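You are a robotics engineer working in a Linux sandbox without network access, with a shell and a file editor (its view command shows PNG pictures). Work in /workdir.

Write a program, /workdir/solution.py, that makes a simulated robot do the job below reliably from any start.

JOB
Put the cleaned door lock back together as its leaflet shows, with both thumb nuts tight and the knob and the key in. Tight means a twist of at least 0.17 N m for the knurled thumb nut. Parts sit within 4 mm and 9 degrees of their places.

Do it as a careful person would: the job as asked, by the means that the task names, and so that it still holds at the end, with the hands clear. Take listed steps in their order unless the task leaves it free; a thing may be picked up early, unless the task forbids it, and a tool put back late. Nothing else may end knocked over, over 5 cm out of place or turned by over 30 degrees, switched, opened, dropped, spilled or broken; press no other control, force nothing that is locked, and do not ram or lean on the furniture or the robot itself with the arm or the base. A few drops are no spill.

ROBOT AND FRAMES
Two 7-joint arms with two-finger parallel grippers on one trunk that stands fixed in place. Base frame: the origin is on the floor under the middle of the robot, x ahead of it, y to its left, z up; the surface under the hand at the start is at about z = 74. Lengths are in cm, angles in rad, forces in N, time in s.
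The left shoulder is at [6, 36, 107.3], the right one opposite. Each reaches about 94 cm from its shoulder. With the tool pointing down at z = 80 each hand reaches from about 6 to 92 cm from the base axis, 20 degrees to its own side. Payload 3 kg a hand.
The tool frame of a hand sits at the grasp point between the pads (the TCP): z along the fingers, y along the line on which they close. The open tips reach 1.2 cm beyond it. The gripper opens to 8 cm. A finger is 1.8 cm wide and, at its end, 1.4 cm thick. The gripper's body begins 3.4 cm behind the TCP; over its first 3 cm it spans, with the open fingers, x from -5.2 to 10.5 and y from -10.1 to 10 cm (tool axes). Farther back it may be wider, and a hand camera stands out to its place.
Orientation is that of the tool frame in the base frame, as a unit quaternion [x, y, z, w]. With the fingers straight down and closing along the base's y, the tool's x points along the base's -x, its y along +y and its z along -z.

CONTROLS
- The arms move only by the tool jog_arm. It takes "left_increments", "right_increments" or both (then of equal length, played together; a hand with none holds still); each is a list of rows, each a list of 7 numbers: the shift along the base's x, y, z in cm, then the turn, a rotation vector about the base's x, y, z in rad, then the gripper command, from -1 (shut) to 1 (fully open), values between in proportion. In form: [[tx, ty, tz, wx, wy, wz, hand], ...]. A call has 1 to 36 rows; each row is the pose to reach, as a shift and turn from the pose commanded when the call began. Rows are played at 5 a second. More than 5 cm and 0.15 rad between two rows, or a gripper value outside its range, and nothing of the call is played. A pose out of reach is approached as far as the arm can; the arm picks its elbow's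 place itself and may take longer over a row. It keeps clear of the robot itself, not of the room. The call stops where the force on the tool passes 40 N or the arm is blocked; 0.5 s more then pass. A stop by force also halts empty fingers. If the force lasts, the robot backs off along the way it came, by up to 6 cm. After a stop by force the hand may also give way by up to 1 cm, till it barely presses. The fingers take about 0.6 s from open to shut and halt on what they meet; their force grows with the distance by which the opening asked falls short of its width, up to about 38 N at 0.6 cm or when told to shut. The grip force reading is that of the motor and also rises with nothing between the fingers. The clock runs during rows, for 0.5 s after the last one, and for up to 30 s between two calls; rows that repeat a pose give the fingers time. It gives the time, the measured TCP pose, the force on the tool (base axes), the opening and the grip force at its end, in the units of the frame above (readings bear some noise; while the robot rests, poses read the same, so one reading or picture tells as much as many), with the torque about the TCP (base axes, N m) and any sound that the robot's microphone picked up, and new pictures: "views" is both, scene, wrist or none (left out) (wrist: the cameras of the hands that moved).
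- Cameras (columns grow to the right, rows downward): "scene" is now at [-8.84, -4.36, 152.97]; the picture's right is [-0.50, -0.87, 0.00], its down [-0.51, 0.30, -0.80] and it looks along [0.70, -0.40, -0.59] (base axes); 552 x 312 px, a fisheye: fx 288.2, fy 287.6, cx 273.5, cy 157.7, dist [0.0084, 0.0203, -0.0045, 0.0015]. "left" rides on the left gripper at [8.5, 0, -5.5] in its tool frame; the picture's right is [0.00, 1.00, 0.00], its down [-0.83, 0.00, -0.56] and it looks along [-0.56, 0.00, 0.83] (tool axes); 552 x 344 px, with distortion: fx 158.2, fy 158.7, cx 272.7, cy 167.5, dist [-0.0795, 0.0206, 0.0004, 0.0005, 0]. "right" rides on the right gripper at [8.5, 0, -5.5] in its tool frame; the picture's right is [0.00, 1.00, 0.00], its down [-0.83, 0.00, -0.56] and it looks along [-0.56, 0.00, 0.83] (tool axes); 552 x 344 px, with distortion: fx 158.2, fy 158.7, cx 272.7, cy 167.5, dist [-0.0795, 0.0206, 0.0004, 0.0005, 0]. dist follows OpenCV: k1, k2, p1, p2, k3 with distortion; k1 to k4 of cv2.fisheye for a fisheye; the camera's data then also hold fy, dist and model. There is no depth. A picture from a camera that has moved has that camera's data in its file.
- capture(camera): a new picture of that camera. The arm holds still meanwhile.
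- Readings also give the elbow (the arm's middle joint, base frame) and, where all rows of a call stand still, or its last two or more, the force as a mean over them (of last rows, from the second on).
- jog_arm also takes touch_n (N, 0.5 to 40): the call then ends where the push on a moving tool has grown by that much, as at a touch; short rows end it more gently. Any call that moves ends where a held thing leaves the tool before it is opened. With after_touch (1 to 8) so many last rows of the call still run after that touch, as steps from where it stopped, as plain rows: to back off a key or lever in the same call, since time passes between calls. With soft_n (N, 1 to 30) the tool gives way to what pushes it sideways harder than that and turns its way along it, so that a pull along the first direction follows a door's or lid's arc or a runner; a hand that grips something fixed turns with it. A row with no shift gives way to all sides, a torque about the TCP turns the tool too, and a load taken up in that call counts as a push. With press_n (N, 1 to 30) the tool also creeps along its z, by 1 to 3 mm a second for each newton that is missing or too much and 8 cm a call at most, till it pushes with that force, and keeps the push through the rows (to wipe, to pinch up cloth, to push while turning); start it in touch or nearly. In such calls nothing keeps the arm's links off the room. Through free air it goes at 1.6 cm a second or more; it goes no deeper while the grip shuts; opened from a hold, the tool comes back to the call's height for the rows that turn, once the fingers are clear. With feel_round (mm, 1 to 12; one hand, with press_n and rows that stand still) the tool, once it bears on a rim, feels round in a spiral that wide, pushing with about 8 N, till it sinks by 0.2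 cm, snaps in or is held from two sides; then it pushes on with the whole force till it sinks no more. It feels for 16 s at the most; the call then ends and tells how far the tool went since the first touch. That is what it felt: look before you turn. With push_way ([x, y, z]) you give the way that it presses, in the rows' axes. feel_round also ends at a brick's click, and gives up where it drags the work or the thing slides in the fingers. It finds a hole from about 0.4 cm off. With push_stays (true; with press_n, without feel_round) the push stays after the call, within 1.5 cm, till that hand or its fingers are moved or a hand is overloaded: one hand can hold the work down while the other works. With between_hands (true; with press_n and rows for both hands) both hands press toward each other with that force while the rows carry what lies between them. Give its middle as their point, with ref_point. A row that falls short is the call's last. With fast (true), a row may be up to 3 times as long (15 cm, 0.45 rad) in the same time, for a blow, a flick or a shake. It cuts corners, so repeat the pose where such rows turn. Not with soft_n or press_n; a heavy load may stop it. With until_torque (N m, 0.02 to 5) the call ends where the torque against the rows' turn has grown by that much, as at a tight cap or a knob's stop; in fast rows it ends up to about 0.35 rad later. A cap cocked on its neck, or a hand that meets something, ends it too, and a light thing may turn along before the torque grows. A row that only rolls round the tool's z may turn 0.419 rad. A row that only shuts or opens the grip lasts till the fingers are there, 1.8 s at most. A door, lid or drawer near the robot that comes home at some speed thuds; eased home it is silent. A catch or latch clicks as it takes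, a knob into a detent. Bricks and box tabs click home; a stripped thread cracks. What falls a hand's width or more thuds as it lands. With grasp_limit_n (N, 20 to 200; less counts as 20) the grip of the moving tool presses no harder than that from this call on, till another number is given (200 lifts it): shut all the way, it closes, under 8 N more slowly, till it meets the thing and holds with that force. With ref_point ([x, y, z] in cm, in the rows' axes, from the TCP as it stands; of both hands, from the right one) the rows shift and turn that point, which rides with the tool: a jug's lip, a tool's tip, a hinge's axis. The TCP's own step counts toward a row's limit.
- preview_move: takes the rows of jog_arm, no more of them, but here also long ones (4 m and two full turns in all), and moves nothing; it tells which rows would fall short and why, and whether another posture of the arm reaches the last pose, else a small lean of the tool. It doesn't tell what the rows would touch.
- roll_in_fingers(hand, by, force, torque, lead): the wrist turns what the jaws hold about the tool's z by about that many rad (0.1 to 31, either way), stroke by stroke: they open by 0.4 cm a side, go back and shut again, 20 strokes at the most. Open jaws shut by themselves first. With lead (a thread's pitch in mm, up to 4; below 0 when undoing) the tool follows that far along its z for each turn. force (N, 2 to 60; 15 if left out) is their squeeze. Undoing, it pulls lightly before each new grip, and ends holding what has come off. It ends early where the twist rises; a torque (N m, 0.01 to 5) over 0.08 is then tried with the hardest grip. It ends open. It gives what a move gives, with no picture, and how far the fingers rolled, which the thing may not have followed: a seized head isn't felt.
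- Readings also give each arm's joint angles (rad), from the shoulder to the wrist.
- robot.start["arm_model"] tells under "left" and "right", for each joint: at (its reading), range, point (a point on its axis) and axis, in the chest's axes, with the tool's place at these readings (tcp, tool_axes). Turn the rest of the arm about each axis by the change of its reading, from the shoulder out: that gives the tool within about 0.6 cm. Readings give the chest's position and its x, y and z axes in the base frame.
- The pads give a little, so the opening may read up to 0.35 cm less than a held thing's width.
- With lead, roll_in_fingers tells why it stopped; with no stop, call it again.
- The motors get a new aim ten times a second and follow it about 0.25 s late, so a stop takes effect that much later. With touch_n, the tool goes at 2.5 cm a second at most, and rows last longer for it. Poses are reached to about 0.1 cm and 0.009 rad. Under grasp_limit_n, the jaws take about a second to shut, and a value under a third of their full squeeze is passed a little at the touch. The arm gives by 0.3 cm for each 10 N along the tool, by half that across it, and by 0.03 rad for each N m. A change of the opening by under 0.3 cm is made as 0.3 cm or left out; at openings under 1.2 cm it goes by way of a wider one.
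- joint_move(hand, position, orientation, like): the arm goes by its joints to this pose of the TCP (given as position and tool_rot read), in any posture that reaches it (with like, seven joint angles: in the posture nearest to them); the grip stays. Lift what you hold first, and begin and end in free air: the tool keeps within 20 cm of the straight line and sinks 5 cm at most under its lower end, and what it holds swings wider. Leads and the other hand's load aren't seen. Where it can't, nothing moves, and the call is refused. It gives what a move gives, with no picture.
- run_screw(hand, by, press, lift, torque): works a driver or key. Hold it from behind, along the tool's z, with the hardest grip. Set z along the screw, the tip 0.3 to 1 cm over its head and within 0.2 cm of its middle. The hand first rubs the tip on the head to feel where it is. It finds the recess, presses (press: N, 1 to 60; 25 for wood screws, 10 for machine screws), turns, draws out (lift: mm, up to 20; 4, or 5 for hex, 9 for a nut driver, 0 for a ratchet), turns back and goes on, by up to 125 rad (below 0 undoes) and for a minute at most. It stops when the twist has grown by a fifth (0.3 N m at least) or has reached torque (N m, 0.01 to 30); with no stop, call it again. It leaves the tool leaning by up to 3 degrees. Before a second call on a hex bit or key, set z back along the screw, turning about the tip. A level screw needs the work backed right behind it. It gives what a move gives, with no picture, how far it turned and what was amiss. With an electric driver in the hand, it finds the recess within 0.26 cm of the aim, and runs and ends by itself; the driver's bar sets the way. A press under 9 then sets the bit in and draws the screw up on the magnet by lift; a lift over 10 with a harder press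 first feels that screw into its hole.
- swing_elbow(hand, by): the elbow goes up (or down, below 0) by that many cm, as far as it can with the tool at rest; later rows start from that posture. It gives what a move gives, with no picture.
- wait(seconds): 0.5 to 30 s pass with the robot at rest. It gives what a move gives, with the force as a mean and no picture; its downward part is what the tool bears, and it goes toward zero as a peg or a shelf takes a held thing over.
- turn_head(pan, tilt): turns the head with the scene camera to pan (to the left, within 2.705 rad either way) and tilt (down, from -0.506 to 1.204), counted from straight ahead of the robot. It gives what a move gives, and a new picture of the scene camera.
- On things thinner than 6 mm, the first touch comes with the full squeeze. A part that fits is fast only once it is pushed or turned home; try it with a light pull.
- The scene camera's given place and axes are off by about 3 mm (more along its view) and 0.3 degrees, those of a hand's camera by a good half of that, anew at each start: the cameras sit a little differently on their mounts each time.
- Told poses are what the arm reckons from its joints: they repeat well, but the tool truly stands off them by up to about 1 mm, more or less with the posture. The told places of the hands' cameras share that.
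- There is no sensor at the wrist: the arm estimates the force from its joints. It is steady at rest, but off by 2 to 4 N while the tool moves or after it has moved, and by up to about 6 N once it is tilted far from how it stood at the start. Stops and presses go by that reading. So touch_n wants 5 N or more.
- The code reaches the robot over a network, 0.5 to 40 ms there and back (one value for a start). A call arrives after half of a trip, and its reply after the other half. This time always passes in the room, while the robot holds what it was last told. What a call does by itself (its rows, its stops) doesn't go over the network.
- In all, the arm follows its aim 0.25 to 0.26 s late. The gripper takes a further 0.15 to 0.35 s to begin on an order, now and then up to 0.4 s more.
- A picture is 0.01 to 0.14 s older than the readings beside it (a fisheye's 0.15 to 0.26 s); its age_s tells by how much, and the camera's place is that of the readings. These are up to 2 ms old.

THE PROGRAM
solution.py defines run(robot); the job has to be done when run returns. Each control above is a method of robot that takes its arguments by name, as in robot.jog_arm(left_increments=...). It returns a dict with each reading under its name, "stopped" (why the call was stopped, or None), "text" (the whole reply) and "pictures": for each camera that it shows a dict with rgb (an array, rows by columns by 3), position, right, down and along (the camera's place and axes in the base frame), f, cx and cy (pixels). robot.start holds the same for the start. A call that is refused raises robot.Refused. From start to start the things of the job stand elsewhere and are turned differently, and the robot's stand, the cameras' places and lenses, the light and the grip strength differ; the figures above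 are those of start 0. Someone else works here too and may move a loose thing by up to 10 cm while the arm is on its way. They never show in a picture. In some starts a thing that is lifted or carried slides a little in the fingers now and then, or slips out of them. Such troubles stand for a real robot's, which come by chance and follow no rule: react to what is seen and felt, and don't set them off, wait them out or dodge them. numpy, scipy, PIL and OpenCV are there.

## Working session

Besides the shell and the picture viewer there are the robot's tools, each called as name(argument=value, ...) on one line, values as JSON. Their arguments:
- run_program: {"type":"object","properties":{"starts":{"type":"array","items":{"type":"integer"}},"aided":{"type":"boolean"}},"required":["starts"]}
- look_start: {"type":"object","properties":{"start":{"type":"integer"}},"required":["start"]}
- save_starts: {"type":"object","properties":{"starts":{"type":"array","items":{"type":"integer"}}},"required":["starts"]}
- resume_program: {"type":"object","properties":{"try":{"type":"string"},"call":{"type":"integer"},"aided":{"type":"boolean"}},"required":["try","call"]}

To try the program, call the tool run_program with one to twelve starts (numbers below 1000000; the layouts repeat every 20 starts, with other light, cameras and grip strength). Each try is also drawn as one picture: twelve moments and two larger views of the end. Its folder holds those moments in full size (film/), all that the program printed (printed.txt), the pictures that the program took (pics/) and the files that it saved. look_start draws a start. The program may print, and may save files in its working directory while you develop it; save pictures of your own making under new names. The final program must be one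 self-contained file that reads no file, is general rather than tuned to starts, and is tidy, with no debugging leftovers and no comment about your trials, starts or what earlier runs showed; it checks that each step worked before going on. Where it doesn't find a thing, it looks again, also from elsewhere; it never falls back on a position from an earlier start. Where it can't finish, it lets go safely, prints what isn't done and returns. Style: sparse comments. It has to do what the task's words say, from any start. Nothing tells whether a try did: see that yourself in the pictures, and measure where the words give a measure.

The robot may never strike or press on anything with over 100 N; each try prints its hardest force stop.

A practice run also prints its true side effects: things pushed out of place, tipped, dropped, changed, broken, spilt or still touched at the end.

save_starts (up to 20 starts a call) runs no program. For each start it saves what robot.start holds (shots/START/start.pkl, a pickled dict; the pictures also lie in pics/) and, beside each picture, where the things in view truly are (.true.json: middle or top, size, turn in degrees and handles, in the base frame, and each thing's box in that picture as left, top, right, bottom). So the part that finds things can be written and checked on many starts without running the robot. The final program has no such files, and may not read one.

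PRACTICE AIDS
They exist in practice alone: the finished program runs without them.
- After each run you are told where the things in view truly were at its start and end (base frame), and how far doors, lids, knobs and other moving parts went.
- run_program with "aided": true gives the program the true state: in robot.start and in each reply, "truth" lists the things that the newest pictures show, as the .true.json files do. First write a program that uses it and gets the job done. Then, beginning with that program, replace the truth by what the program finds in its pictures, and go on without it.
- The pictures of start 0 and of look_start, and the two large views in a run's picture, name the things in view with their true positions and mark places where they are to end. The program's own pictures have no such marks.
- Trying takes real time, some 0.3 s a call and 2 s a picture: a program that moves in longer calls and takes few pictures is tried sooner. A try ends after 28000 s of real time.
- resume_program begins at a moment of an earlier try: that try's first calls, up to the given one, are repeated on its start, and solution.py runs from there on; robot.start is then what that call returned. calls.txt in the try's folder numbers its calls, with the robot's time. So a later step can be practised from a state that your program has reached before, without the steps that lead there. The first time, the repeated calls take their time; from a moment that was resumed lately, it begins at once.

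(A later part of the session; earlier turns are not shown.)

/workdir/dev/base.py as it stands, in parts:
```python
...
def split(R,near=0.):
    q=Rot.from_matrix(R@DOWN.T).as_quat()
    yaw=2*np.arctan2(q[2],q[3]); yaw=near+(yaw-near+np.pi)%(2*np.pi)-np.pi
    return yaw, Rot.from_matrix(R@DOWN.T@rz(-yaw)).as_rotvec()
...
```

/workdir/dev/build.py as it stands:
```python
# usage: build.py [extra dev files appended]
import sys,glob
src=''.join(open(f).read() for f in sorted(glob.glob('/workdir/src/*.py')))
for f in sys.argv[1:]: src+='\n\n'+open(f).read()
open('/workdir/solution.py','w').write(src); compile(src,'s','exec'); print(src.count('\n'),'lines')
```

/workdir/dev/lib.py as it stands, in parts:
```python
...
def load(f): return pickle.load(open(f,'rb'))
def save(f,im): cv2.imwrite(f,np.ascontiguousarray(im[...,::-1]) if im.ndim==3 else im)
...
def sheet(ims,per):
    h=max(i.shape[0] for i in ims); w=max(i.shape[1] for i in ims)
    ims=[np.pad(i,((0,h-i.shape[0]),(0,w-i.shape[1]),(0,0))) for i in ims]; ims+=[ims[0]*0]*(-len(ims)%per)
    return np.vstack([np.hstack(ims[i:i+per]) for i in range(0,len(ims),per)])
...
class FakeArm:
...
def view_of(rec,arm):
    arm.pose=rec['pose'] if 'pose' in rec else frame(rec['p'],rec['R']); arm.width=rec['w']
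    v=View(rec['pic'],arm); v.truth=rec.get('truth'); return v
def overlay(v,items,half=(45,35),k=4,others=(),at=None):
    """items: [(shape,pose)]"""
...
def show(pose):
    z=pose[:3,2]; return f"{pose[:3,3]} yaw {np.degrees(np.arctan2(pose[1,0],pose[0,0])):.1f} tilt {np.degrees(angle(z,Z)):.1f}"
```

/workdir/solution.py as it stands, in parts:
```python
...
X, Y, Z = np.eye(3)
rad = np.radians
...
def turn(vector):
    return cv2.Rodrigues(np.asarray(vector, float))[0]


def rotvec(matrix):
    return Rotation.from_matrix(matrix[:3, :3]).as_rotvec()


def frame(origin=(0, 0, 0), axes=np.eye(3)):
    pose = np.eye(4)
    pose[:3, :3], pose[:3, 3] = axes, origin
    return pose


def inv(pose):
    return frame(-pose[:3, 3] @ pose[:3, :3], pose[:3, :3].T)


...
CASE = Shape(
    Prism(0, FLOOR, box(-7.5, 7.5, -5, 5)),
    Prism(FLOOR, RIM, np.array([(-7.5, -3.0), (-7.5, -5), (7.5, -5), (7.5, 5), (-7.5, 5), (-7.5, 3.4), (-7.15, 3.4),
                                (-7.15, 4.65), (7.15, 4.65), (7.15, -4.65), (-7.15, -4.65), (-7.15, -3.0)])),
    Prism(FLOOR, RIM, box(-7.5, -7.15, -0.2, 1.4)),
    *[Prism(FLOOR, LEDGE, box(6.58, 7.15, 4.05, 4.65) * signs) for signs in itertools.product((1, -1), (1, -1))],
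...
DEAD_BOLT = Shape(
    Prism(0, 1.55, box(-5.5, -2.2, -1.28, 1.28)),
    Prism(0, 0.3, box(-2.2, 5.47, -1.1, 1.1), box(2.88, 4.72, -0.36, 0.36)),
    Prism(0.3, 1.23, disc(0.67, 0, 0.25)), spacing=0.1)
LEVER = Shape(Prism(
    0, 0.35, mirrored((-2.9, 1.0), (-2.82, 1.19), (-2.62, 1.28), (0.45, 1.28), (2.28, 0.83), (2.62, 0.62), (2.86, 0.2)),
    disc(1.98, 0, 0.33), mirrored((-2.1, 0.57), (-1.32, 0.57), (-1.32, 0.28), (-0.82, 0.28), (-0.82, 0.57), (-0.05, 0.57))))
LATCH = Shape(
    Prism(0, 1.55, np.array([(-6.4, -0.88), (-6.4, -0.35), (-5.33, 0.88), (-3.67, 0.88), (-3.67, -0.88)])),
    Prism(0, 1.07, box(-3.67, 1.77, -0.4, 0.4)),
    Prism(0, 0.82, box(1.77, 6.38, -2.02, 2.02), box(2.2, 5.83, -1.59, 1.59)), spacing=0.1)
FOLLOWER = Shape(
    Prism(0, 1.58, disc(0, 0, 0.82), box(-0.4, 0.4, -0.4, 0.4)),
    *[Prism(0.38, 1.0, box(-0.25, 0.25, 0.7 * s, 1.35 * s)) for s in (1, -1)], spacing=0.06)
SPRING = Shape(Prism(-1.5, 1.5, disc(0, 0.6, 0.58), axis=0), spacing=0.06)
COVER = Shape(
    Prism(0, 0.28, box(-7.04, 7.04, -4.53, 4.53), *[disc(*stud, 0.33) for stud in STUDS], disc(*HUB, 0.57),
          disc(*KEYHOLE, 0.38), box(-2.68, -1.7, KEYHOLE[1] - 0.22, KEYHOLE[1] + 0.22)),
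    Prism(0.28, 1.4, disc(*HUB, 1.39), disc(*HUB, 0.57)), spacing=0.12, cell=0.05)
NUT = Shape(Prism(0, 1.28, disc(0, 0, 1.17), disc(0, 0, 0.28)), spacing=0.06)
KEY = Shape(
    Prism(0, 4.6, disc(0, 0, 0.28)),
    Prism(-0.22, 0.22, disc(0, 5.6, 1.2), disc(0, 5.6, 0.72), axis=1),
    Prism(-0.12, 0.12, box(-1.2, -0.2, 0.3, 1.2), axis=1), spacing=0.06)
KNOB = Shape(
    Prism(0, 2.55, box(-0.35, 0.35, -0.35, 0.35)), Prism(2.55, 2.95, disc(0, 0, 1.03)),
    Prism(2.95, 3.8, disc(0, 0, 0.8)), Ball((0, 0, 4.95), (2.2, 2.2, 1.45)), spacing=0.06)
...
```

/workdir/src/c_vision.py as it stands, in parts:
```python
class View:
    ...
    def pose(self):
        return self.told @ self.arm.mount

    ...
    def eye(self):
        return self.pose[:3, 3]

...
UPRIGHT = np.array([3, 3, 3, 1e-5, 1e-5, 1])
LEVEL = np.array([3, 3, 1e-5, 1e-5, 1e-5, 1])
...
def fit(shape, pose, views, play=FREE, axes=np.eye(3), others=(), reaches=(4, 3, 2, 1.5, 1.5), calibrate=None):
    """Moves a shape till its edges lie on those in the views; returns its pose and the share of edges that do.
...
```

run_program(starts=[20,21,22,23,24,25,27,28,29,30], aided=true)

```text
start 20: the program ran to its end; ended at 138 s after 125 calls; force stops 0; side effects: none; picture: runs/008_start20/film.png
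truly, at the start (base frame, cm): brass latch bolt middle [43.1, 19.2, 75.7], turned 78.0 degrees; brass follower middle [31.1, -26.5, 75.7], turned 13.0 degrees; coil spring middle [35.5, -16.0, 75.5], turned -153.0 degrees; blued dead bolt middle [31.6, 11.7, 75.7], turned -140.0 degrees; brass lever middle [42.0, -21.5, 76.1], turned -90.0 degrees; copper lever middle [36.0, -21.5, 76.1], turned -90.0 degrees; black lock cover middle [54.5, 11.5, 76.6], turned -90.0 degrees; brass door knob middle [57.6, -25.6, 78.1], turned -141.0 degrees; old door key middle [51.2, -29.1, 78.3], turned -90.0 degrees; knurled thumb nut middle [39.7, -7.3, 75.5], turned -69.0 degrees; knurled thumb nut middle [36.3, -31.7, 75.5], turned -105.0 degrees; door lock leaflet middle [77.2, -1.7, 87.3], turned -84.0 degrees; folded grey t-shirt middle [55.6, -46.3, 77.1], turned -89.0 degrees; teal t-shirt middle [59.3, 36.3, 77.9], its own corners (two of the hem, then the upper outer ends) [[62.0, 32.1, 74.5], [58.3, 36.1, 74.5], [62.1, 47.7, 74.5], [62.9, 39.3, 74.5]], the middle of its top edge [61.4, 39.5, 80.2], 16% lying open; folded grey t-shirt middle [55.4, -47.1, 75.0], turned -91.0 degrees; white wash basket middle [58.5, 37.5, 77.7], turned -90.0 degrees
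truly, at the end (base frame, cm): brass latch bolt middle [43.1, 19.2, 75.7], turned 78.0 degrees; brass follower middle [31.1, -26.5, 75.7], turned 13.0 degrees; coil spring middle [35.5, -16.0, 75.5], turned -153.0 degrees; blued dead bolt middle [31.6, 11.7, 75.7], turned -140.0 degrees; brass lever middle [42.0, -21.5, 76.1], turned -90.0 degrees; copper lever middle [36.0, -21.5, 76.1], turned -90.0 degrees; black lock cover middle [54.5, 11.5, 76.6], turned -90.0 degrees; brass door knob middle [57.6, -25.6, 78.1], turned -141.0 degrees; old door key middle [51.2, -29.1, 78.3], turned -90.0 degrees; knurled thumb nut middle [39.7, -7.3, 75.5], turned -69.0 degrees; knurled thumb nut middle [36.3, -31.7, 75.5], turned -105.0 degrees; black lock case middle [48.0, -6.5, 76.4], turned -90.0 degrees; pale plywood board middle [45.0, -6.5, 75.9], turned -90.0 degrees; scrap tray middle [34.9, -43.3, 75.1], turned -90.0 degrees; folded grey t-shirt middle [55.6, -46.3, 77.1], turned -89.0 degrees; door lock leaflet middle [77.2, -1.7, 87.3], turned -84.0 degrees
touch right [43.18 -6.48 78.55] [-0.4  0.8  0.9] 0.0
touch left [43.21 -6.51 78.52] [-0.9  0.6 -0.7] 0.0

start 21: the program ran to its end; ended at 147 s after 124 calls; force stops 0; side effects: none; picture: runs/008_start21/film.png
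truly, at the start (base frame, cm): brass latch bolt middle [62.2, -13.1, 75.5], turned 90.0 degrees; brass follower middle [39.0, 11.7, 75.7], turned 123.0 degrees; coil spring middle [55.3, -16.5, 75.5], turned -27.0 degrees; blued dead bolt middle [39.3, 20.6, 75.7], turned 143.0 degrees; brass lever middle [42.0, -21.5, 76.1], turned -90.0 degrees; copper lever middle [36.0, -21.5, 76.1], turned -90.0 degrees; black lock cover middle [54.5, 11.5, 76.6], turned -90.0 degrees; brass door knob middle [57.9, -28.3, 78.1], turned -20.0 degrees; old door key middle [51.2, -29.1, 78.3], turned -90.0 degrees; knurled thumb nut middle [34.1, -31.7, 75.5], turned -11.0 degrees; knurled thumb nut middle [56.7, -9.6, 75.5], turned -171.0 degrees; folded grey t-shirt middle [55.6, -46.3, 77.1], turned -89.0 degrees; folded grey t-shirt middle [55.4, -47.1, 75.0], turned -91.0 degrees; teal t-shirt middle [59.3, 36.3, 77.9], its own corners (two of the hem, then the upper outer ends) [[62.0, 32.1, 74.5], [58.3, 36.1, 74.5], [62.1, 47.7, 74.5], [62.9, 39.3, 74.5]], the middle of its top edge [61.4, 39.5, 80.2], 16% lying open; scrap tray middle [34.9, -43.3, 75.1], turned -90.0 degrees; door lock leaflet middle [77.3, -6.6, 87.3], turned -92.0 degrees
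truly, at the end (base frame, cm): brass latch bolt middle [62.2, -13.1, 75.5], turned 90.0 degrees; brass follower middle [39.0, 11.7, 75.7], turned 123.0 degrees; coil spring middle [55.3, -16.5, 75.5], turned -27.0 degrees; blued dead bolt middle [39.3, 20.6, 75.7], turned 143.0 degrees; brass lever middle [42.0, -21.5, 76.1], turned -90.0 degrees; copper lever middle [36.0, -21.5, 76.1], turned -90.0 degrees; black lock cover middle [54.5, 11.5, 76.6], turned -90.0 degrees; brass door knob middle [57.9, -28.3, 78.1], turned -20.0 degrees; old door key middle [51.2, -29.1, 78.3], turned -90.0 degrees; knurled thumb nut middle [34.1, -31.7, 75.5], turned -11.0 degrees; knurled thumb nut middle [56.7, -9.6, 75.5], turned -171.0 degrees; black lock case middle [48.0, -6.5, 76.4], turned -90.0 degrees; pale plywood board middle [45.0, -6.5, 75.9], turned -90.0 degrees; scrap tray middle [34.9, -43.3, 75.1], turned -90.0 degrees; folded grey t-shirt middle [55.6, -46.3, 77.1], turned -89.0 degrees; door lock leaflet middle [77.3, -6.6, 87.3], turned -92.0 degrees
touch right [43.25 -6.5  78.57] [-1.9 -1.6  3.2] 0.0
touch left [43.17 -6.52 78.55] [-0.3 -1.1  2.5] 0.0

start 22: the program ran to its end; ended at 143 s after 127 calls; force stops 0; side effects: none; picture: runs/008_start22/film.png
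truly, at the start (base frame, cm): brass latch bolt middle [34.8, -3.1, 75.7], turned -23.0 degrees; brass follower middle [30.1, -17.9, 75.7], turned 36.0 degrees; coil spring middle [31.3, -29.5, 75.5], turned -176.0 degrees; blued dead bolt middle [42.6, 14.8, 75.7], turned 177.0 degrees; brass lever middle [42.0, -21.5, 76.1], turned -90.0 degrees; copper lever middle [36.0, -21.5, 76.1], turned -90.0 degrees; black lock cover middle [54.5, 11.5, 76.6], turned -90.0 degrees; brass door knob middle [56.8, -2.7, 78.1], turned 180.0 degrees; old door key middle [51.3, -29.1, 78.3], turned -90.0 degrees; knurled thumb nut middle [44.7, 4.2, 75.5], turned -83.0 degrees; knurled thumb nut middle [58.9, -28.0, 75.5], turned -150.0 degrees; door lock leaflet middle [76.2, -8.4, 87.3], turned -87.0 degrees; folded grey t-shirt middle [55.6, -46.3, 77.1], turned -89.0 degrees; black lock case middle [48.0, -6.5, 76.4], turned -90.0 degrees; folded grey t-shirt middle [55.4, -47.1, 75.0], turned -91.0 degrees; pale plywood board middle [45.0, -6.5, 75.9], turned -90.0 degrees
truly, at the end (base frame, cm): brass latch bolt middle [34.8, -3.1, 75.7], turned -23.0 degrees; brass follower middle [30.1, -17.9, 75.7], turned 36.0 degrees; coil spring middle [31.3, -29.5, 75.5], turned -176.0 degrees; blued dead bolt middle [42.6, 14.8, 75.7], turned 177.0 degrees; brass lever middle [42.0, -21.5, 76.1], turned -90.0 degrees; copper lever middle [36.0, -21.5, 76.1], turned -90.0 degrees; black lock cover middle [54.5, 11.5, 76.6], turned -90.0 degrees; brass door knob middle [56.8, -2.7, 78.1], turned 180.0 degrees; old door key middle [51.3, -29.1, 78.3], turned -90.0 degrees; knurled thumb nut middle [44.7, 4.2, 75.5], turned -83.0 degrees; knurled thumb nut middle [58.9, -28.0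, 75.5], turned -150.0 degrees; black lock case middle [48.0, -6.5, 76.4], turned -90.0 degrees; pale plywood board middle [45.0, -6.5, 75.9], turned -90.0 degrees; scrap tray middle [34.9, -43.3, 75.1], turned -90.0 degrees; door lock leaflet middle [76.2, -8.4, 87.3], turned -87.0 degrees; folded grey t-shirt middle [55.6, -46.3, 77.1], turned -89.0 degrees
touch right [43.24 -6.45 78.52] [ 1.5 -1.   1.3] 0.0
touch left [43.18 -6.45 78.49] [-0.9 -0.4  0.4] 0.0

start 23: the program ran to its end; ended at 135 s after 122 calls; force stops 0; side effects: none; picture: runs/008_start23/film.png
truly, at the start (base frame, cm): brass latch bolt middle [38.4, 11.5, 75.7], turned 65.0 degrees; brass follower middle [42.9, -30.1, 75.7], turned -10.0 degrees; coil spring middle [54.7, -23.1, 75.5], turned 170.0 degrees; blued dead bolt middle [26.2, 5.2, 75.7], turned 135.0 degrees; brass lever middle [37.0, -21.5, 76.1], turned -90.0 degrees; copper lever middle [31.0, -21.5, 76.1], turned -90.0 degrees; black lock cover middle [49.5, 11.5, 76.6], turned -90.0 degrees; brass door knob middle [55.3, -10.2, 78.1], turned 53.0 degrees; old door key middle [46.2, -29.1, 78.3], turned -90.0 degrees; knurled thumb nut middle [25.4, -3.4, 75.5], turned 28.0 degrees; knurled thumb nut middle [37.4, -28.2, 75.5], turned -116.0 degrees; door lock leaflet middle [74.1, -1.2, 87.3], turned -97.0 degrees; black lock case middle [43.0, -6.5, 76.4], turned -90.0 degrees; pale plywood board middle [40.0, -6.5, 75.9], turned -90.0 degrees; folded grey t-shirt middle [50.6, -46.3, 77.1], turned -89.0 degrees; folded grey t-shirt middle [50.4, -47.1, 75.0], turned -91.0 degrees
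truly, at the end (base frame, cm): brass latch bolt middle [38.4, 11.5, 75.7], turned 65.0 degrees; brass follower middle [42.9, -30.1, 75.7], turned -10.0 degrees; coil spring middle [54.7, -23.1, 75.5], turned 170.0 degrees; blued dead bolt middle [26.2, 5.2, 75.7], turned 135.0 degrees; brass lever middle [37.0, -21.5, 76.1], turned -90.0 degrees; copper lever middle [31.0, -21.5, 76.1], turned -90.0 degrees; black lock cover middle [49.5, 11.5, 76.6], turned -90.0 degrees; brass door knob middle [55.3, -10.2, 78.1], turned 53.0 degrees; old door key middle [46.2, -29.1, 78.3], turned -90.0 degrees; knurled thumb nut middle [25.4, -3.4, 75.5], turned 28.0 degrees; knurled thumb nut middle [37.4, -28.2, 75.5], turned -116.0 degrees; black lock case middle [43.0, -6.5, 76.4], turned -90.0 degrees; pale plywood board middle [40.0, -6.5, 75.9], turned -90.0 degrees; folded grey t-shirt middle [50.6, -46.3, 77.1], turned -89.0 degrees; folded grey t-shirt middle [50.4, -47.1, 75.0], turned -91.0 degrees; scrap tray middle [29.9, -43.3, 75.1], turned -90.0 degrees
touch right [38.18 -6.52 78.5 ] [0.6 0.5 2. ] 0.0
touch left [38.19 -6.47 78.48] [-0.1  0.5  0.1] 0.0

start 24: the program ran to its end; ended at 142 s after 126 calls; force stops 0; side effects: none; picture: runs/008_start24/film.png
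truly, at the start (base frame, cm): brass latch bolt middle [40.9, 11.2, 75.7], turned -105.0 degrees; brass follower middle [56.3, -12.8, 75.7], turned 0.0 degrees; coil spring middle [30.2, 4.2, 75.5], turned -76.0 degrees; blued dead bolt middle [32.7, -14.7, 75.7], turned 167.0 degrees; brass lever middle [42.0, -21.5, 76.1], turned -90.0 degrees; copper lever middle [36.0, -21.5, 76.1], turned -90.0 degrees; black lock cover middle [54.5, 11.5, 76.6], turned -90.0 degrees; brass door knob middle [58.9, -30.0, 78.1], turned 65.0 degrees; old door key middle [51.2, -29.1, 78.3], turned -90.0 degrees; knurled thumb nut middle [33.6, -34.0, 74.9], turned -14.0 degrees; knurled thumb nut middle [29.0, -8.6, 75.5], turned -62.0 degrees; black lock case middle [48.0, -6.5, 76.4], turned -90.0 degrees; teal t-shirt middle [59.3, 36.3, 77.9], its own corners (two of the hem, then the upper outer ends) [[62.0, 32.1, 74.5], [58.3, 36.1, 74.5], [62.1, 47.7, 74.5], [62.9, 39.3, 74.5]], the middle of its top edge [61.4, 39.5, 80.2], 16% lying open; pale plywood board middle [45.0, -6.5, 75.9], turned -90.0 degrees; folded grey t-shirt middle [55.6, -46.3, 77.1], turned -89.0 degrees; scrap tray middle [34.9, -43.3, 75.1], turned -90.0 degrees
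truly, at the end (base frame, cm): brass latch bolt middle [40.9, 11.2, 75.7], turned -105.0 degrees; brass follower middle [56.3, -12.8, 75.7], turned 0.0 degrees; coil spring middle [30.2, 4.2, 75.5], turned -76.0 degrees; blued dead bolt middle [32.7, -14.7, 75.7], turned 167.0 degrees; brass lever middle [42.0, -21.5, 76.1], turned -90.0 degrees; copper lever middle [36.0, -21.5, 76.1], turned -90.0 degrees; black lock cover middle [54.5, 11.5, 76.6], turned -90.0 degrees; brass door knob middle [58.9, -30.0, 78.1], turned 65.0 degrees; old door key middle [51.2, -29.1, 78.3], turned -90.0 degrees; knurled thumb nut middle [33.6, -34.0, 74.9], turned -14.0 degrees; knurled thumb nut middle [29.0, -8.6, 75.5], turned -62.0 degrees; black lock case middle [48.0, -6.5, 76.4], turned -90.0 degrees; pale plywood board middle [45.0, -6.5, 75.9], turned -90.0 degrees; scrap tray middle [34.9, -43.3, 75.1], turned -90.0 degrees; door lock leaflet middle [76.2, -10.4, 87.3], turned -91.0 degrees; folded grey t-shirt middle [55.6, -46.3, 77.1], turned -89.0 degrees
touch right [43.19 -6.44 78.51] [ 2.6 -1.6 -1.5] 0.0
touch left [43.22 -6.51 78.53] [ 1.2 -0.1  0.2] 0.0

start 25: the program ran to its end; ended at 143 s after 124 calls; force stops 0; side effects: none; picture: runs/008_start25/film.png
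truly, at the start (base frame, cm): brass latch bolt middle [39.6, 18.1, 75.7], turned 92.0 degrees; brass follower middle [35.1, -34.7, 74.8], turned -161.0 degrees; coil spring middle [40.2, -3.8, 75.5], turned -175.0 degrees; blued dead bolt middle [32.7, 4.0, 75.7], turned 131.0 degrees; brass lever middle [42.0, -21.5, 76.1], turned -90.0 degrees; copper lever middle [36.0, -21.5, 76.1], turned -90.0 degrees; black lock cover middle [54.5, 11.5, 76.6], turned -90.0 degrees; brass door knob middle [58.7, -15.2, 78.1], turned -177.0 degrees; old door key middle [51.3, -29.1, 78.3], turned -90.0 degrees; knurled thumb nut middle [58.0, -27.3, 75.5], turned 103.0 degrees; knurled thumb nut middle [55.6, -31.7, 75.5], turned -148.0 degrees; folded grey t-shirt middle [55.6, -46.3, 77.1], turned -89.0 degrees; folded grey t-shirt middle [55.4, -47.1, 75.0], turned -91.0 degrees; scrap tray middle [34.9, -43.3, 75.1], turned -90.0 degrees; door lock leaflet middle [73.9, -6.3, 87.3], turned -91.0 degrees; black lock case middle [48.0, -6.5, 76.4], turned -90.0 degrees
truly, at the end (base frame, cm): brass latch bolt middle [39.6, 18.1, 75.7], turned 92.0 degrees; brass follower middle [35.1, -34.7, 74.8], turned -161.0 degrees; coil spring middle [40.2, -3.8, 75.5], turned -175.0 degrees; blued dead bolt middle [32.7, 4.0, 75.7], turned 131.0 degrees; brass lever middle [42.0, -21.5, 76.1], turned -90.0 degrees; copper lever middle [36.0, -21.5, 76.1], turned -90.0 degrees; black lock cover middle [54.5, 11.5, 76.6], turned -90.0 degrees; brass door knob middle [58.7, -15.2, 78.1], turned -177.0 degrees; old door key middle [51.3, -29.1, 78.3], turned -90.0 degrees; knurled thumb nut middle [58.0, -27.3, 75.5], turned 103.0 degrees; knurled thumb nut middle [55.6, -31.7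, 75.5], turned -148.0 degrees; black lock case middle [48.0, -6.5, 76.4], turned -90.0 degrees; pale plywood board middle [45.0, -6.5, 75.9], turned -90.0 degrees; door lock leaflet middle [73.9, -6.3, 87.3], turned -91.0 degrees; scrap tray middle [34.9, -43.3, 75.1], turned -90.0 degrees; folded grey t-shirt middle [55.6, -46.3, 77.1], turned -89.0 degrees
touch right [43.2  -6.47 78.53] [-0.6 -0.4  0.2] 0.0
touch left [43.2  -6.48 78.52] [-0.9 -1.1  0. ] 0.0

start 27: the program ran to its end; ended at 147 s after 125 calls; force stops 0; side effects: none; picture: runs/008_start27/film.png
truly, at the start (base frame, cm): brass latch bolt middle [32.7, 6.5, 75.7], turned -160.0 degrees; brass follower middle [60.1, -20.5, 75.7], turned 12.0 degrees; coil spring middle [41.4, 14.5, 75.5], turned 47.0 degrees; blued dead bolt middle [32.8, 21.8, 75.2], turned 173.0 degrees; brass lever middle [42.0, -21.5, 76.1], turned -90.0 degrees; copper lever middle [36.0, -21.5, 76.1], turned -90.0 degrees; black lock cover middle [54.5, 11.5, 76.6], turned -90.0 degrees; brass door knob middle [38.6, -5.9, 78.1], turned -169.0 degrees; old door key middle [51.2, -29.1, 78.3], turned -90.0 degrees; knurled thumb nut middle [47.8, -25.6, 75.5], turned -174.0 degrees; knurled thumb nut middle [32.3, -4.4, 75.5], turned -42.0 degrees; folded grey t-shirt middle [55.6, -46.3, 77.1], turned -89.0 degrees; black lock case middle [48.0, -6.5, 76.4], turned -90.0 degrees; pale plywood board middle [45.0, -6.5, 75.9], turned -90.0 degrees; folded grey t-shirt middle [55.4, -47.1, 75.0], turned -91.0 degrees; scrap tray middle [34.9, -43.3, 75.1], turned -90.0 degrees
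truly, at the end (base frame, cm): brass latch bolt middle [32.7, 6.5, 75.7], turned -160.0 degrees; brass follower middle [60.1, -20.5, 75.7], turned 12.0 degrees; coil spring middle [41.4, 14.5, 75.5], turned 47.0 degrees; blued dead bolt middle [32.8, 21.8, 75.2], turned 173.0 degrees; brass lever middle [42.0, -21.5, 76.1], turned -90.0 degrees; copper lever middle [36.0, -21.5, 76.1], turned -90.0 degrees; black lock cover middle [54.5, 11.5, 76.6], turned -90.0 degrees; brass door knob middle [38.6, -5.9, 78.1], turned -169.0 degrees; old door key middle [51.2, -29.1, 78.3], turned -90.0 degrees; knurled thumb nut middle [47.8, -25.6, 75.5], turned -174.0 degrees; knurled thumb nut middle [32.3, -4.4, 75.5], turned -42.0 degrees; black lock case middle [48.0, -6.5, 76.4], turned -90.0 degrees; pale plywood board middle [45.0, -6.5, 75.9], turned -90.0 degrees; scrap tray middle [34.9, -43.3, 75.1], turned -90.0 degrees; folded grey t-shirt middle [55.6, -46.3, 77.1], turned -89.0 degrees; folded grey t-shirt middle [55.4, -47.1, 75.0], turned -91.0 degrees
touch right [43.17 -6.45 78.5 ] [-0.4  0.7 -0.5] 0.0
touch left [43.2  -6.54 78.54] [-1.1 -0.3  2.4] 0.0

start 28: the program ran to its end; ended at 158 s after 132 calls; force stops 0; side effects: none; picture: runs/008_start28/film.png
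truly, at the start (base frame, cm): brass latch bolt middle [43.1, 14.2, 75.7], turned -110.0 degrees; brass follower middle [34.3, -31.8, 75.7], turned 70.0 degrees; coil spring middle [38.1, -2.9, 75.5], turned 138.0 degrees; blued dead bolt middle [33.0, 18.3, 75.7], turned 53.0 degrees; brass lever middle [42.0, -21.5, 76.1], turned -90.0 degrees; copper lever middle [36.0, -21.5, 76.1], turned -90.0 degrees; black lock cover middle [54.5, 11.5, 76.6], turned -90.0 degrees; brass door knob middle [64.6, -8.9, 75.5], turned -88.0 degrees; old door key middle [51.2, -29.1, 78.3], turned -90.0 degrees; knurled thumb nut middle [29.3, -9.8, 75.5], turned -131.0 degrees; knurled thumb nut middle [58.0, -4.6, 75.5], turned 71.0 degrees; folded grey t-shirt middle [55.6, -46.3, 77.1], turned -89.0 degrees; folded grey t-shirt middle [55.4, -47.1, 75.0], turned -91.0 degrees; teal t-shirt middle [59.3, 36.3, 77.9], its own corners (two of the hem, then the upper outer ends) [[62.0, 32.1, 74.5], [58.3, 36.1, 74.5], [62.1, 47.8, 74.5], [62.9, 39.3, 74.5]], the middle of its top edge [61.4, 39.5, 80.2], 16% lying open; scrap tray middle [34.9, -43.3, 75.1], turned -90.0 degrees; white wash basket middle [58.5, 37.5, 77.7], turned -90.0 degrees
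truly, at the end (base frame, cm): brass latch bolt middle [43.1, 14.2, 75.7], turned -110.0 degrees; brass follower middle [34.3, -31.8, 75.7], turned 70.0 degrees; coil spring middle [38.1, -2.9, 75.5], turned 138.0 degrees; blued dead bolt middle [33.0, 18.3, 75.7], turned 53.0 degrees; brass lever middle [42.0, -21.5, 76.1], turned -90.0 degrees; copper lever middle [36.0, -21.5, 76.1], turned -90.0 degrees; black lock cover middle [54.5, 11.5, 76.6], turned -90.0 degrees; brass door knob middle [64.6, -8.9, 75.5], turned -88.0 degrees; old door key middle [51.3, -29.1, 78.3], turned -90.0 degrees; knurled thumb nut middle [29.3, -9.8, 75.5], turned -131.0 degrees; knurled thumb nut middle [58.0, -4.6, 75.5], turned 71.0 degrees; black lock case middle [48.0, -6.5, 76.4], turned -90.0 degrees; pale plywood board middle [45.0, -6.5, 75.9], turned -90.0 degrees; scrap tray middle [34.9, -43.3, 75.1], turned -90.0 degrees; folded grey t-shirt middle [55.6, -46.3, 77.1], turned -89.0 degrees; folded grey t-shirt middle [55.4, -47.1, 75.0], turned -91.0 degrees
touch right [43.23 -6.47 78.54] [ 0.6 -0.2  1.7] 0.0
touch left [43.18 -6.52 78.54] [-2.2  0.5  0.7] 0.0

start 29: the program ran to its end; ended at 136 s after 124 calls; force stops 0; side effects: none; picture: runs/008_start29/film.png
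truly, at the start (base frame, cm): brass latch bolt middle [43.5, 10.9, 75.7], turned -90.0 degrees; brass follower middle [35.5, 17.6, 75.7], turned 163.0 degrees; coil spring middle [31.4, -30.5, 75.5], turned -37.0 degrees; blued dead bolt middle [30.1, 6.4, 75.7], turned -121.0 degrees; brass lever middle [42.0, -21.5, 76.1], turned -90.0 degrees; copper lever middle [36.0, -21.5, 76.1], turned -90.0 degrees; black lock cover middle [54.5, 11.5, 76.6], turned -90.0 degrees; brass door knob middle [57.3, -24.6, 78.1], turned 51.0 degrees; old door key middle [51.2, -29.1, 78.3], turned -90.0 degrees; knurled thumb nut middle [39.4, -8.9, 75.5], turned -12.0 degrees; knurled thumb nut middle [38.2, -13.6, 75.5], turned -66.0 degrees; folded grey t-shirt middle [55.6, -46.3, 77.1], turned -89.0 degrees; folded grey t-shirt middle [55.4, -47.1, 75.0], turned -91.0 degrees; black lock case middle [48.0, -6.5, 76.4], turned -90.0 degrees; pale plywood board middle [45.0, -6.5, 75.9], turned -90.0 degrees; scrap tray middle [34.9, -43.3, 75.1], turned -90.0 degrees
truly, at the end (base frame, cm): brass latch bolt middle [43.5, 10.9, 75.7], turned -90.0 degrees; brass follower middle [35.5, 17.6, 75.7], turned 163.0 degrees; coil spring middle [31.4, -30.5, 75.5], turned -37.0 degrees; blued dead bolt middle [30.1, 6.4, 75.7], turned -121.0 degrees; brass lever middle [42.0, -21.5, 76.1], turned -90.0 degrees; copper lever middle [36.0, -21.5, 76.1], turned -90.0 degrees; black lock cover middle [54.5, 11.5, 76.6], turned -90.0 degrees; brass door knob middle [57.3, -24.6, 78.1], turned 51.0 degrees; old door key middle [51.2, -29.1, 78.3], turned -90.0 degrees; knurled thumb nut middle [39.4, -8.9, 75.5], turned -12.0 degrees; knurled thumb nut middle [38.2, -13.6, 75.5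], turned -66.0 degrees; black lock case middle [48.0, -6.5, 76.4], turned -90.0 degrees; pale plywood board middle [45.0, -6.5, 75.9], turned -90.0 degrees; scrap tray middle [34.9, -43.3, 75.1], turned -90.0 degrees; folded grey t-shirt middle [55.6, -46.3, 77.1], turned -89.0 degrees; folded grey t-shirt middle [55.4, -47.1, 75.0], turned -91.0 degrees
touch right [43.22 -6.47 78.54] [ 0.7 -0.3 -0.6] 0.0
touch left [43.14 -6.51 78.56] [ 1.5 -0.5  0.9] 0.0

start 30: the program ran to its end; ended at 138 s after 122 calls; force stops 0; side effects: none; picture: runs/008_start30/film.png
truly, at the start (base frame, cm): brass latch bolt middle [38.5, 10.9, 75.7], turned -90.0 degrees; brass follower middle [33.6, 1.9, 75.7], turned 1.0 degrees; coil spring middle [53.4, -19.8, 75.5], turned -175.0 degrees; blued dead bolt middle [26.0, 5.0, 75.7], turned -60.0 degrees; brass lever middle [37.0, -21.5, 76.1], turned -90.0 degrees; copper lever middle [31.0, -21.5, 76.1], turned -90.0 degrees; black lock cover middle [49.5, 11.5, 76.6], turned -90.0 degrees; brass door knob middle [31.4, -5.7, 78.1], turned -118.0 degrees; old door key middle [46.3, -29.1, 78.3], turned -90.0 degrees; knurled thumb nut middle [51.0, -15.6, 75.5], turned -72.0 degrees; knurled thumb nut middle [23.6, -5.1, 75.5], turned -33.0 degrees; folded grey t-shirt middle [50.6, -46.3, 77.1], turned -89.0 degrees; door lock leaflet middle [74.1, -1.8, 87.3], turned -85.0 degrees; teal t-shirt middle [54.3, 36.3, 77.9], its own corners (two of the hem, then the upper outer ends) [[57.0, 32.1, 74.5], [53.3, 36.1, 74.5], [57.1, 47.8, 74.5], [57.9, 39.3, 74.5]], the middle of its top edge [56.4, 39.5, 80.2], 16% lying open; black lock case middle [43.0, -6.5, 76.4], turned -90.0 degrees; folded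 grey t-shirt middle [50.4, -47.1, 75.0], turned -91.0 degrees
truly, at the end (base frame, cm): brass latch bolt middle [38.5, 10.9, 75.7], turned -90.0 degrees; brass follower middle [33.6, 1.9, 75.7], turned 1.0 degrees; coil spring middle [53.4, -19.8, 75.5], turned -175.0 degrees; blued dead bolt middle [26.0, 5.0, 75.7], turned -60.0 degrees; brass lever middle [37.0, -21.5, 76.1], turned -90.0 degrees; copper lever middle [31.0, -21.5, 76.1], turned -90.0 degrees; black lock cover middle [49.5, 11.5, 76.6], turned -90.0 degrees; brass door knob middle [31.4, -5.7, 78.1], turned -118.0 degrees; old door key middle [46.3, -29.1, 78.3], turned -90.0 degrees; knurled thumb nut middle [51.0, -15.6, 75.5], turned -72.0 degrees; knurled thumb nut middle [23.6, -5.1, 75.5], turned -33.0 degrees; black lock case middle [43.0, -6.5, 76.4], turned -90.0 degrees; pale plywood board middle [40.0, -6.5, 75.9], turned -90.0 degrees; folded grey t-shirt middle [50.6, -46.3, 77.1], turned -89.0 degrees; folded grey t-shirt middle [50.4, -47.1, 75.0], turned -91.0 degrees; scrap tray middle [29.9, -43.3, 75.1], turned -90.0 degrees
touch right [38.2  -6.52 78.42] [-1.4  0.2 -0.3] 0.0
touch left [38.16 -6.5  78.56] [-0.3 -0.1  0.1] 0.0
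```

```bash
cd /workdir
cat > dev/data.py <<'E'
import sys,time; sys.path.insert(0,'dev')
from lib import *
SH=dict(latch=LATCH,follower=FOLLOWER,spring=SPRING,dead=DEAD_BOLT,brass=LEVER,copper=LEVER,cover=COVER,knob=KNOB,key=KEY,nut=NUT)
NAMES={'brass latch bolt':'latch','brass follower':'follower','coil spring':'spring','blued dead bolt':'dead','brass lever':'brass','copper lever':'copper','black lock cover':'cover','brass door knob':'knob','old door key':'key','knurled thumb nut':'nut'}
def runs(): return {int(f.split('start')[1].split('/')[0]):f for f in sorted(glob.glob('runs/*/data.pkl'))}
def truepose(t):
    sh=SH[NAMES[t['name']]]; R=turn(Z*rad(t['yaw'])); return frame(np.array(t['centre'])-R@sh.centre,R)
class Data:
    def __init__(s,n,cal=True):
        s.d=d=load(runs()[n]); s.A=FakeArm(); s.L=FakeArm('left')
        s.V={k:view_of(r,s.L if 'left' in k else s.A) for k,r in d.items() if isinstance(r,dict)}
        s.things=d['things']; c=[t for t in s.things if t['name']=='black lock case'][0]['centre']
        s.true=frame([c[0],c[1],74.9],turn(-Z*np.pi/2))
        if cal: s.lock,s.sup=fit(CASE,s.true,s.get('calright'),play=LEVEL,reaches=(6,4,3,2,1.5,1.5),calibrate=s.A)
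        s.close={}
        for k,r in d.items():
            if isinstance(r,dict) and 'thing' in r: s.close.setdefault(k[:-2],(r['thing'],[]))[1].append(s.V[k])
    def get(s,p): return [v for k,v in s.V.items() if k.startswith(p)]
E
cat > dev/t_cal.py <<'E'
from data import *
for n in sorted(runs()):
    D=Data(n); m=D.A.mount.copy(); per=[]
    for v in D.get('calright'):
        P,s=fit(CASE,D.lock,[v],play=UPRIGHT,reaches=(2,1.5,1.5)); per.append(np.r_[P[:3,3]-D.lock[:3,3],rotvec(P@inv(D.lock))[2]])
    PL,sl=fit(CASE,D.true,D.get('calleft'),play=LEVEL,reaches=(6,4,3,2,1.5,1.5),calibrate=D.L)
    print(n,D.lock[:3,3]-D.true[:3,3],round(D.sup,2),'perview max',np.abs(per).max(0),'L',PL[:3,3]-D.true[:3,3],round(sl,2),'mount',m[:3,3],rotvec(m))
E
cd /workdir && PYTHONPATH=dev python dev/t_cal.py
```

```text
Traceback (most recent call last):
  File "/workdir/dev/t_cal.py", line 1, in <module>
    from data import *
  File "/workdir/dev/data.py", line 2, in <module>
    from lib import *
  File "/workdir/dev/lib.py", line 3, in <module>
    for _f in sorted(glob.glob(_d+'/../src/*.py')): exec(compile(open(_f).read(),_f,'exec'))
                                                    ~~~~^^^^^^^^^^^^^^^^^^^^^^^^^^^^^^^^^^^^
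  File "/workdir/dev/../src/a_geometry.py", line 5, in <module>
    import cv2
ModuleNotFoundError: No module named 'cv2'
```

```bash
cd /workdir && python dev/t_cal.py
```

```text
20 [-0.064  0.007  0.   ] 0.58 perview max [0.016 0.033 0.036 0.001] L [-0.06  -0.111  0.   ] 0.57 mount [ 0.085 -0.097  0.263] [-0.004 -0.001  0.002]
21 [0.03  0.087 0.   ] 0.61 perview max [0.008 0.011 0.036 0.001] L [-0.09   0.027  0.   ] 0.59 mount [ 0.075 -0.109 -0.045] [-0.007 -0.001 -0.001]
22 [-0.131 -0.01   0.   ] 0.6 perview max [0.024 0.048 0.033 0.001] L [-0.082 -0.083  0.   ] 0.58 mount [ 0.206 -0.092  0.181] [-0.007 -0.003  0.001]
23 [ 0.002  0.064 -0.   ] 0.33 perview max [0.037 0.084 0.172 0.004] L [-0.096  0.083 -0.   ] 0.64 mount [ 0.174  0.358 -0.02 ] [ 0.035 -0.002 -0.005]
24 [-0.039 -0.121 -0.   ] 0.5 perview max [0.015 0.062 0.024 0.002] L [ 0.094 -0.063  0.   ] 0.58 mount [0.119 0.016 0.075] [-0.006 -0.002 -0.003]
25 [-0.079  0.021 -0.   ] 0.61 perview max [0.011 0.021 0.019 0.001] L [-0.108 -0.061  0.   ] 0.51 mount [0.055 0.112 0.077] [-0.002  0.    -0.004]
26 [-0.158 -0.066 -0.   ] 0.5 perview max [0.028 0.064 0.029 0.001] L [-0.008 -0.213  0.   ] 0.49 mount [ 0.043  0.137 -0.221] [-0.007  0.001  0.003]
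27 [ 0.034 -0.085  0.   ] 0.58 perview max [0.01  0.058 0.039 0.001] L [0.116 0.003 0.   ] 0.6 mount [ 0.134 -0.049  0.202] [-0.008  0.     0.001]
28 [-0.068 -0.019 -0.   ] 0.47 perview max [0.013 0.06  0.071 0.002] L [-0.059 -0.208  0.   ] 0.62 mount [ 0.043  0.127 -0.214] [-0.007  0.001  0.002]
29 [0.037 0.054 0.   ] 0.6 perview max [0.026 0.017 0.024 0.001] L [ 0.016  0.125 -0.   ] 0.59 mount [-0.206 -0.083 -0.008] [-0.008 -0.     0.   ]
30 [ 0.102 -0.022 -0.   ] 0.33 perview max [0.078 0.191 0.054 0.003] L [-0.154  0.006  0.   ] 0.61 mount [ 0.013 -0.026  0.044] [-0.006  0.009 -0.003]
```

```bash
cd /workdir && cat > dev/t2.py <<'E'
from data import *
ims=[]
for n in (23,30):
    D=Data(n); D.A.mount=np.eye(4)
    for v in D.get('calright'):
        P,s=fit(CASE,D.true,[v],play=UPRIGHT,reaches=(6,4,3,2,1.5,1.5)); print(n,show(P),round(s,2))
        if n==23: ims.append(overlay(v,[(CASE,D.true)],half=(130,100),k=2))
save('tmp/a.png',sheet(ims,3))
E
python dev/t2.py
```

```text
23 [43.136 -6.511 75.055] yaw -90.3 tilt 0.0 0.31
23 [43.084 -6.596 75.033] yaw -90.4 tilt 0.0 0.3
23 [42.986 -6.564 75.129] yaw -90.6 tilt 0.0 0.24
23 [42.882 -6.521 75.046] yaw -90.3 tilt 0.0 0.31
23 [42.848 -6.347 75.06 ] yaw -90.2 tilt 0.0 0.33
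23 [42.999 -6.907 74.691] yaw -90.4 tilt 0.0 0.6
30 [42.91  -6.582 74.837] yaw -88.3 tilt 0.0 0.29
30 [43.074 -6.649 74.624] yaw -90.1 tilt 0.0 0.3
30 [43.217 -6.637 74.969] yaw -90.2 tilt 0.0 0.57
30 [43.249 -6.427 75.001] yaw -90.0 tilt 0.0 0.31
30 [43.169 -6.168 74.931] yaw -90.1 tilt 0.0 0.56
30 [42.723 -6.519 74.553] yaw -90.5 tilt 0.0 0.36
```

View /workdir/tmp/a.png

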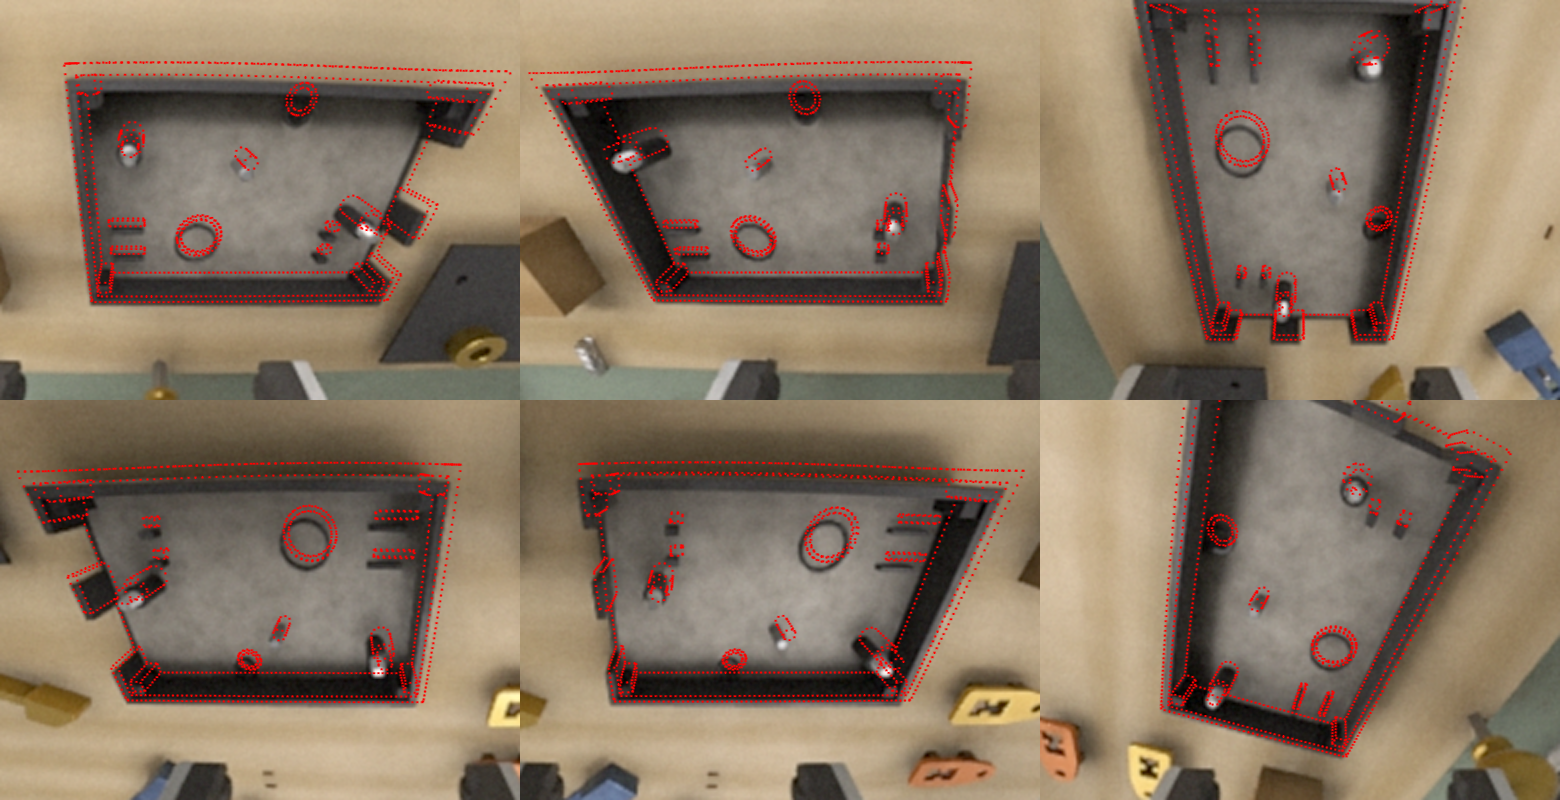

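```bash
cd /workdir && cat >> src/c_vision.py <<'E'


def calibrate(arm, lock, views):
    """Finds how a hand's camera sits on its mount from its views of the empty case; returns the case's pose."""
    results = []
    for shift in np.vstack([np.zeros(3), 0.35 * np.eye(3), -0.35 * np.eye(3)]):
        arm.mount = frame(shift)
        results.append((*fit(CASE, lock, views, LEVEL, reaches=(6, 4, 3, 2), calibrate=arm), arm.mount))
    lock, _, arm.mount = max(results, key=lambda result: result[1])
    return fit(CASE, lock, views, LEVEL, reaches=(2, 1.5, 1.5), calibrate=arm)
E
sed -i "s/fit(CASE,s.true,s.get('calright'),play=LEVEL,reaches=(6,4,3,2,1.5,1.5),calibrate=s.A)/s.calibrated(n)/" dev/data.py
cat >> dev/data.py <<'E'
    def calibrated(s,n):
        f=f'tmp/cal{n}.pkl'
        if not os.path.exists(f):
            r=calibrate(s.A,s.true,s.get('calright')+s.get('over')+s.get('survey4')+s.get('survey1')); pickle.dump((r,s.A.mount),open(f,'wb'))
        r,s.A.mount=load(f); return r
E
cat > dev/t_cal.py <<'E'
from data import *
for n in sorted(runs()):
    D=Data(n); m=D.A.mount.copy(); per=[]
    for v in D.get('calright')+D.get('over')+D.get('survey'):
        P,s=fit(CASE,D.lock,[v],play=LEVEL,reaches=(2,1.5,1.5)); per.append(np.r_[P[:2,3]-D.lock[:2,3],rotvec(P@inv(D.lock))[2]])
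    print(n,D.lock[:2,3]-D.true[:2,3],round(D.sup,2),'perview max',np.abs(per[:6]).max(0),np.abs(per[6:]).max(0),'mount',m[:3,3],rotvec(m))
E
time python dev/t_cal.py
```

```text
20 [-0.063  0.006] 0.57 perview max [0.016 0.034 0.001] [0.124 0.175 0.004] mount [ 0.079 -0.059  0.269] [-0.002 -0.     0.002]
21 [0.03  0.086] 0.59 perview max [0.009 0.011 0.001] [0.166 0.164 0.005] mount [ 0.073 -0.09  -0.043] [-0.006 -0.001 -0.001]
22 [-0.129 -0.01 ] 0.59 perview max [0.02  0.052 0.001] [0.07  0.136 0.002] mount [ 0.18  -0.027  0.183] [-0.003 -0.001  0.   ]
23 [-0.003  0.077] 0.58 perview max [0.014 0.03  0.001] [0.064 0.136 0.004] mount [ 0.163 -0.307 -0.44 ] [-0.001  0.001 -0.005]
24 [-0.038 -0.121] 0.48 perview max [0.021 0.06  0.002] [0.126 0.214 0.004] mount [0.111 0.074 0.085] [-0.001 -0.001 -0.003]
25 [-0.079  0.02 ] 0.6 perview max [0.012 0.023 0.001] [0.181 0.125 0.002] mount [0.048 0.134 0.079] [-0.001  0.001 -0.003]
26 [-0.158 -0.066] 0.49 perview max [0.023 0.07  0.001] [0.122 0.173 0.004] mount [ 0.024  0.201 -0.214] [-0.003  0.002  0.003]
27 [ 0.034 -0.087] 0.57 perview max [0.011 0.061 0.001] [0.101 0.093 0.004] mount [0.114 0.011 0.204] [-0.004  0.002  0.001]
28 [-0.068 -0.019] 0.44 perview max [0.014 0.04  0.002] [0.185 0.184 0.004] mount [ 0.042  0.149 -0.208] [-0.006  0.001  0.001]
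29 [0.036 0.054] 0.58 perview max [0.028 0.015 0.001] [0.099 0.115 0.005] mount [-0.209 -0.064 -0.005] [-0.007  0.    -0.   ]
30 [-0.061  0.114] 0.5 perview max [0.021 0.054 0.001] [0.064 0.156 0.002] mount [0.242 0.089 0.172] [-0.006  0.003 -0.002]
real	0m56.175s
user	0m54.949s
sys	0m0.290s
```

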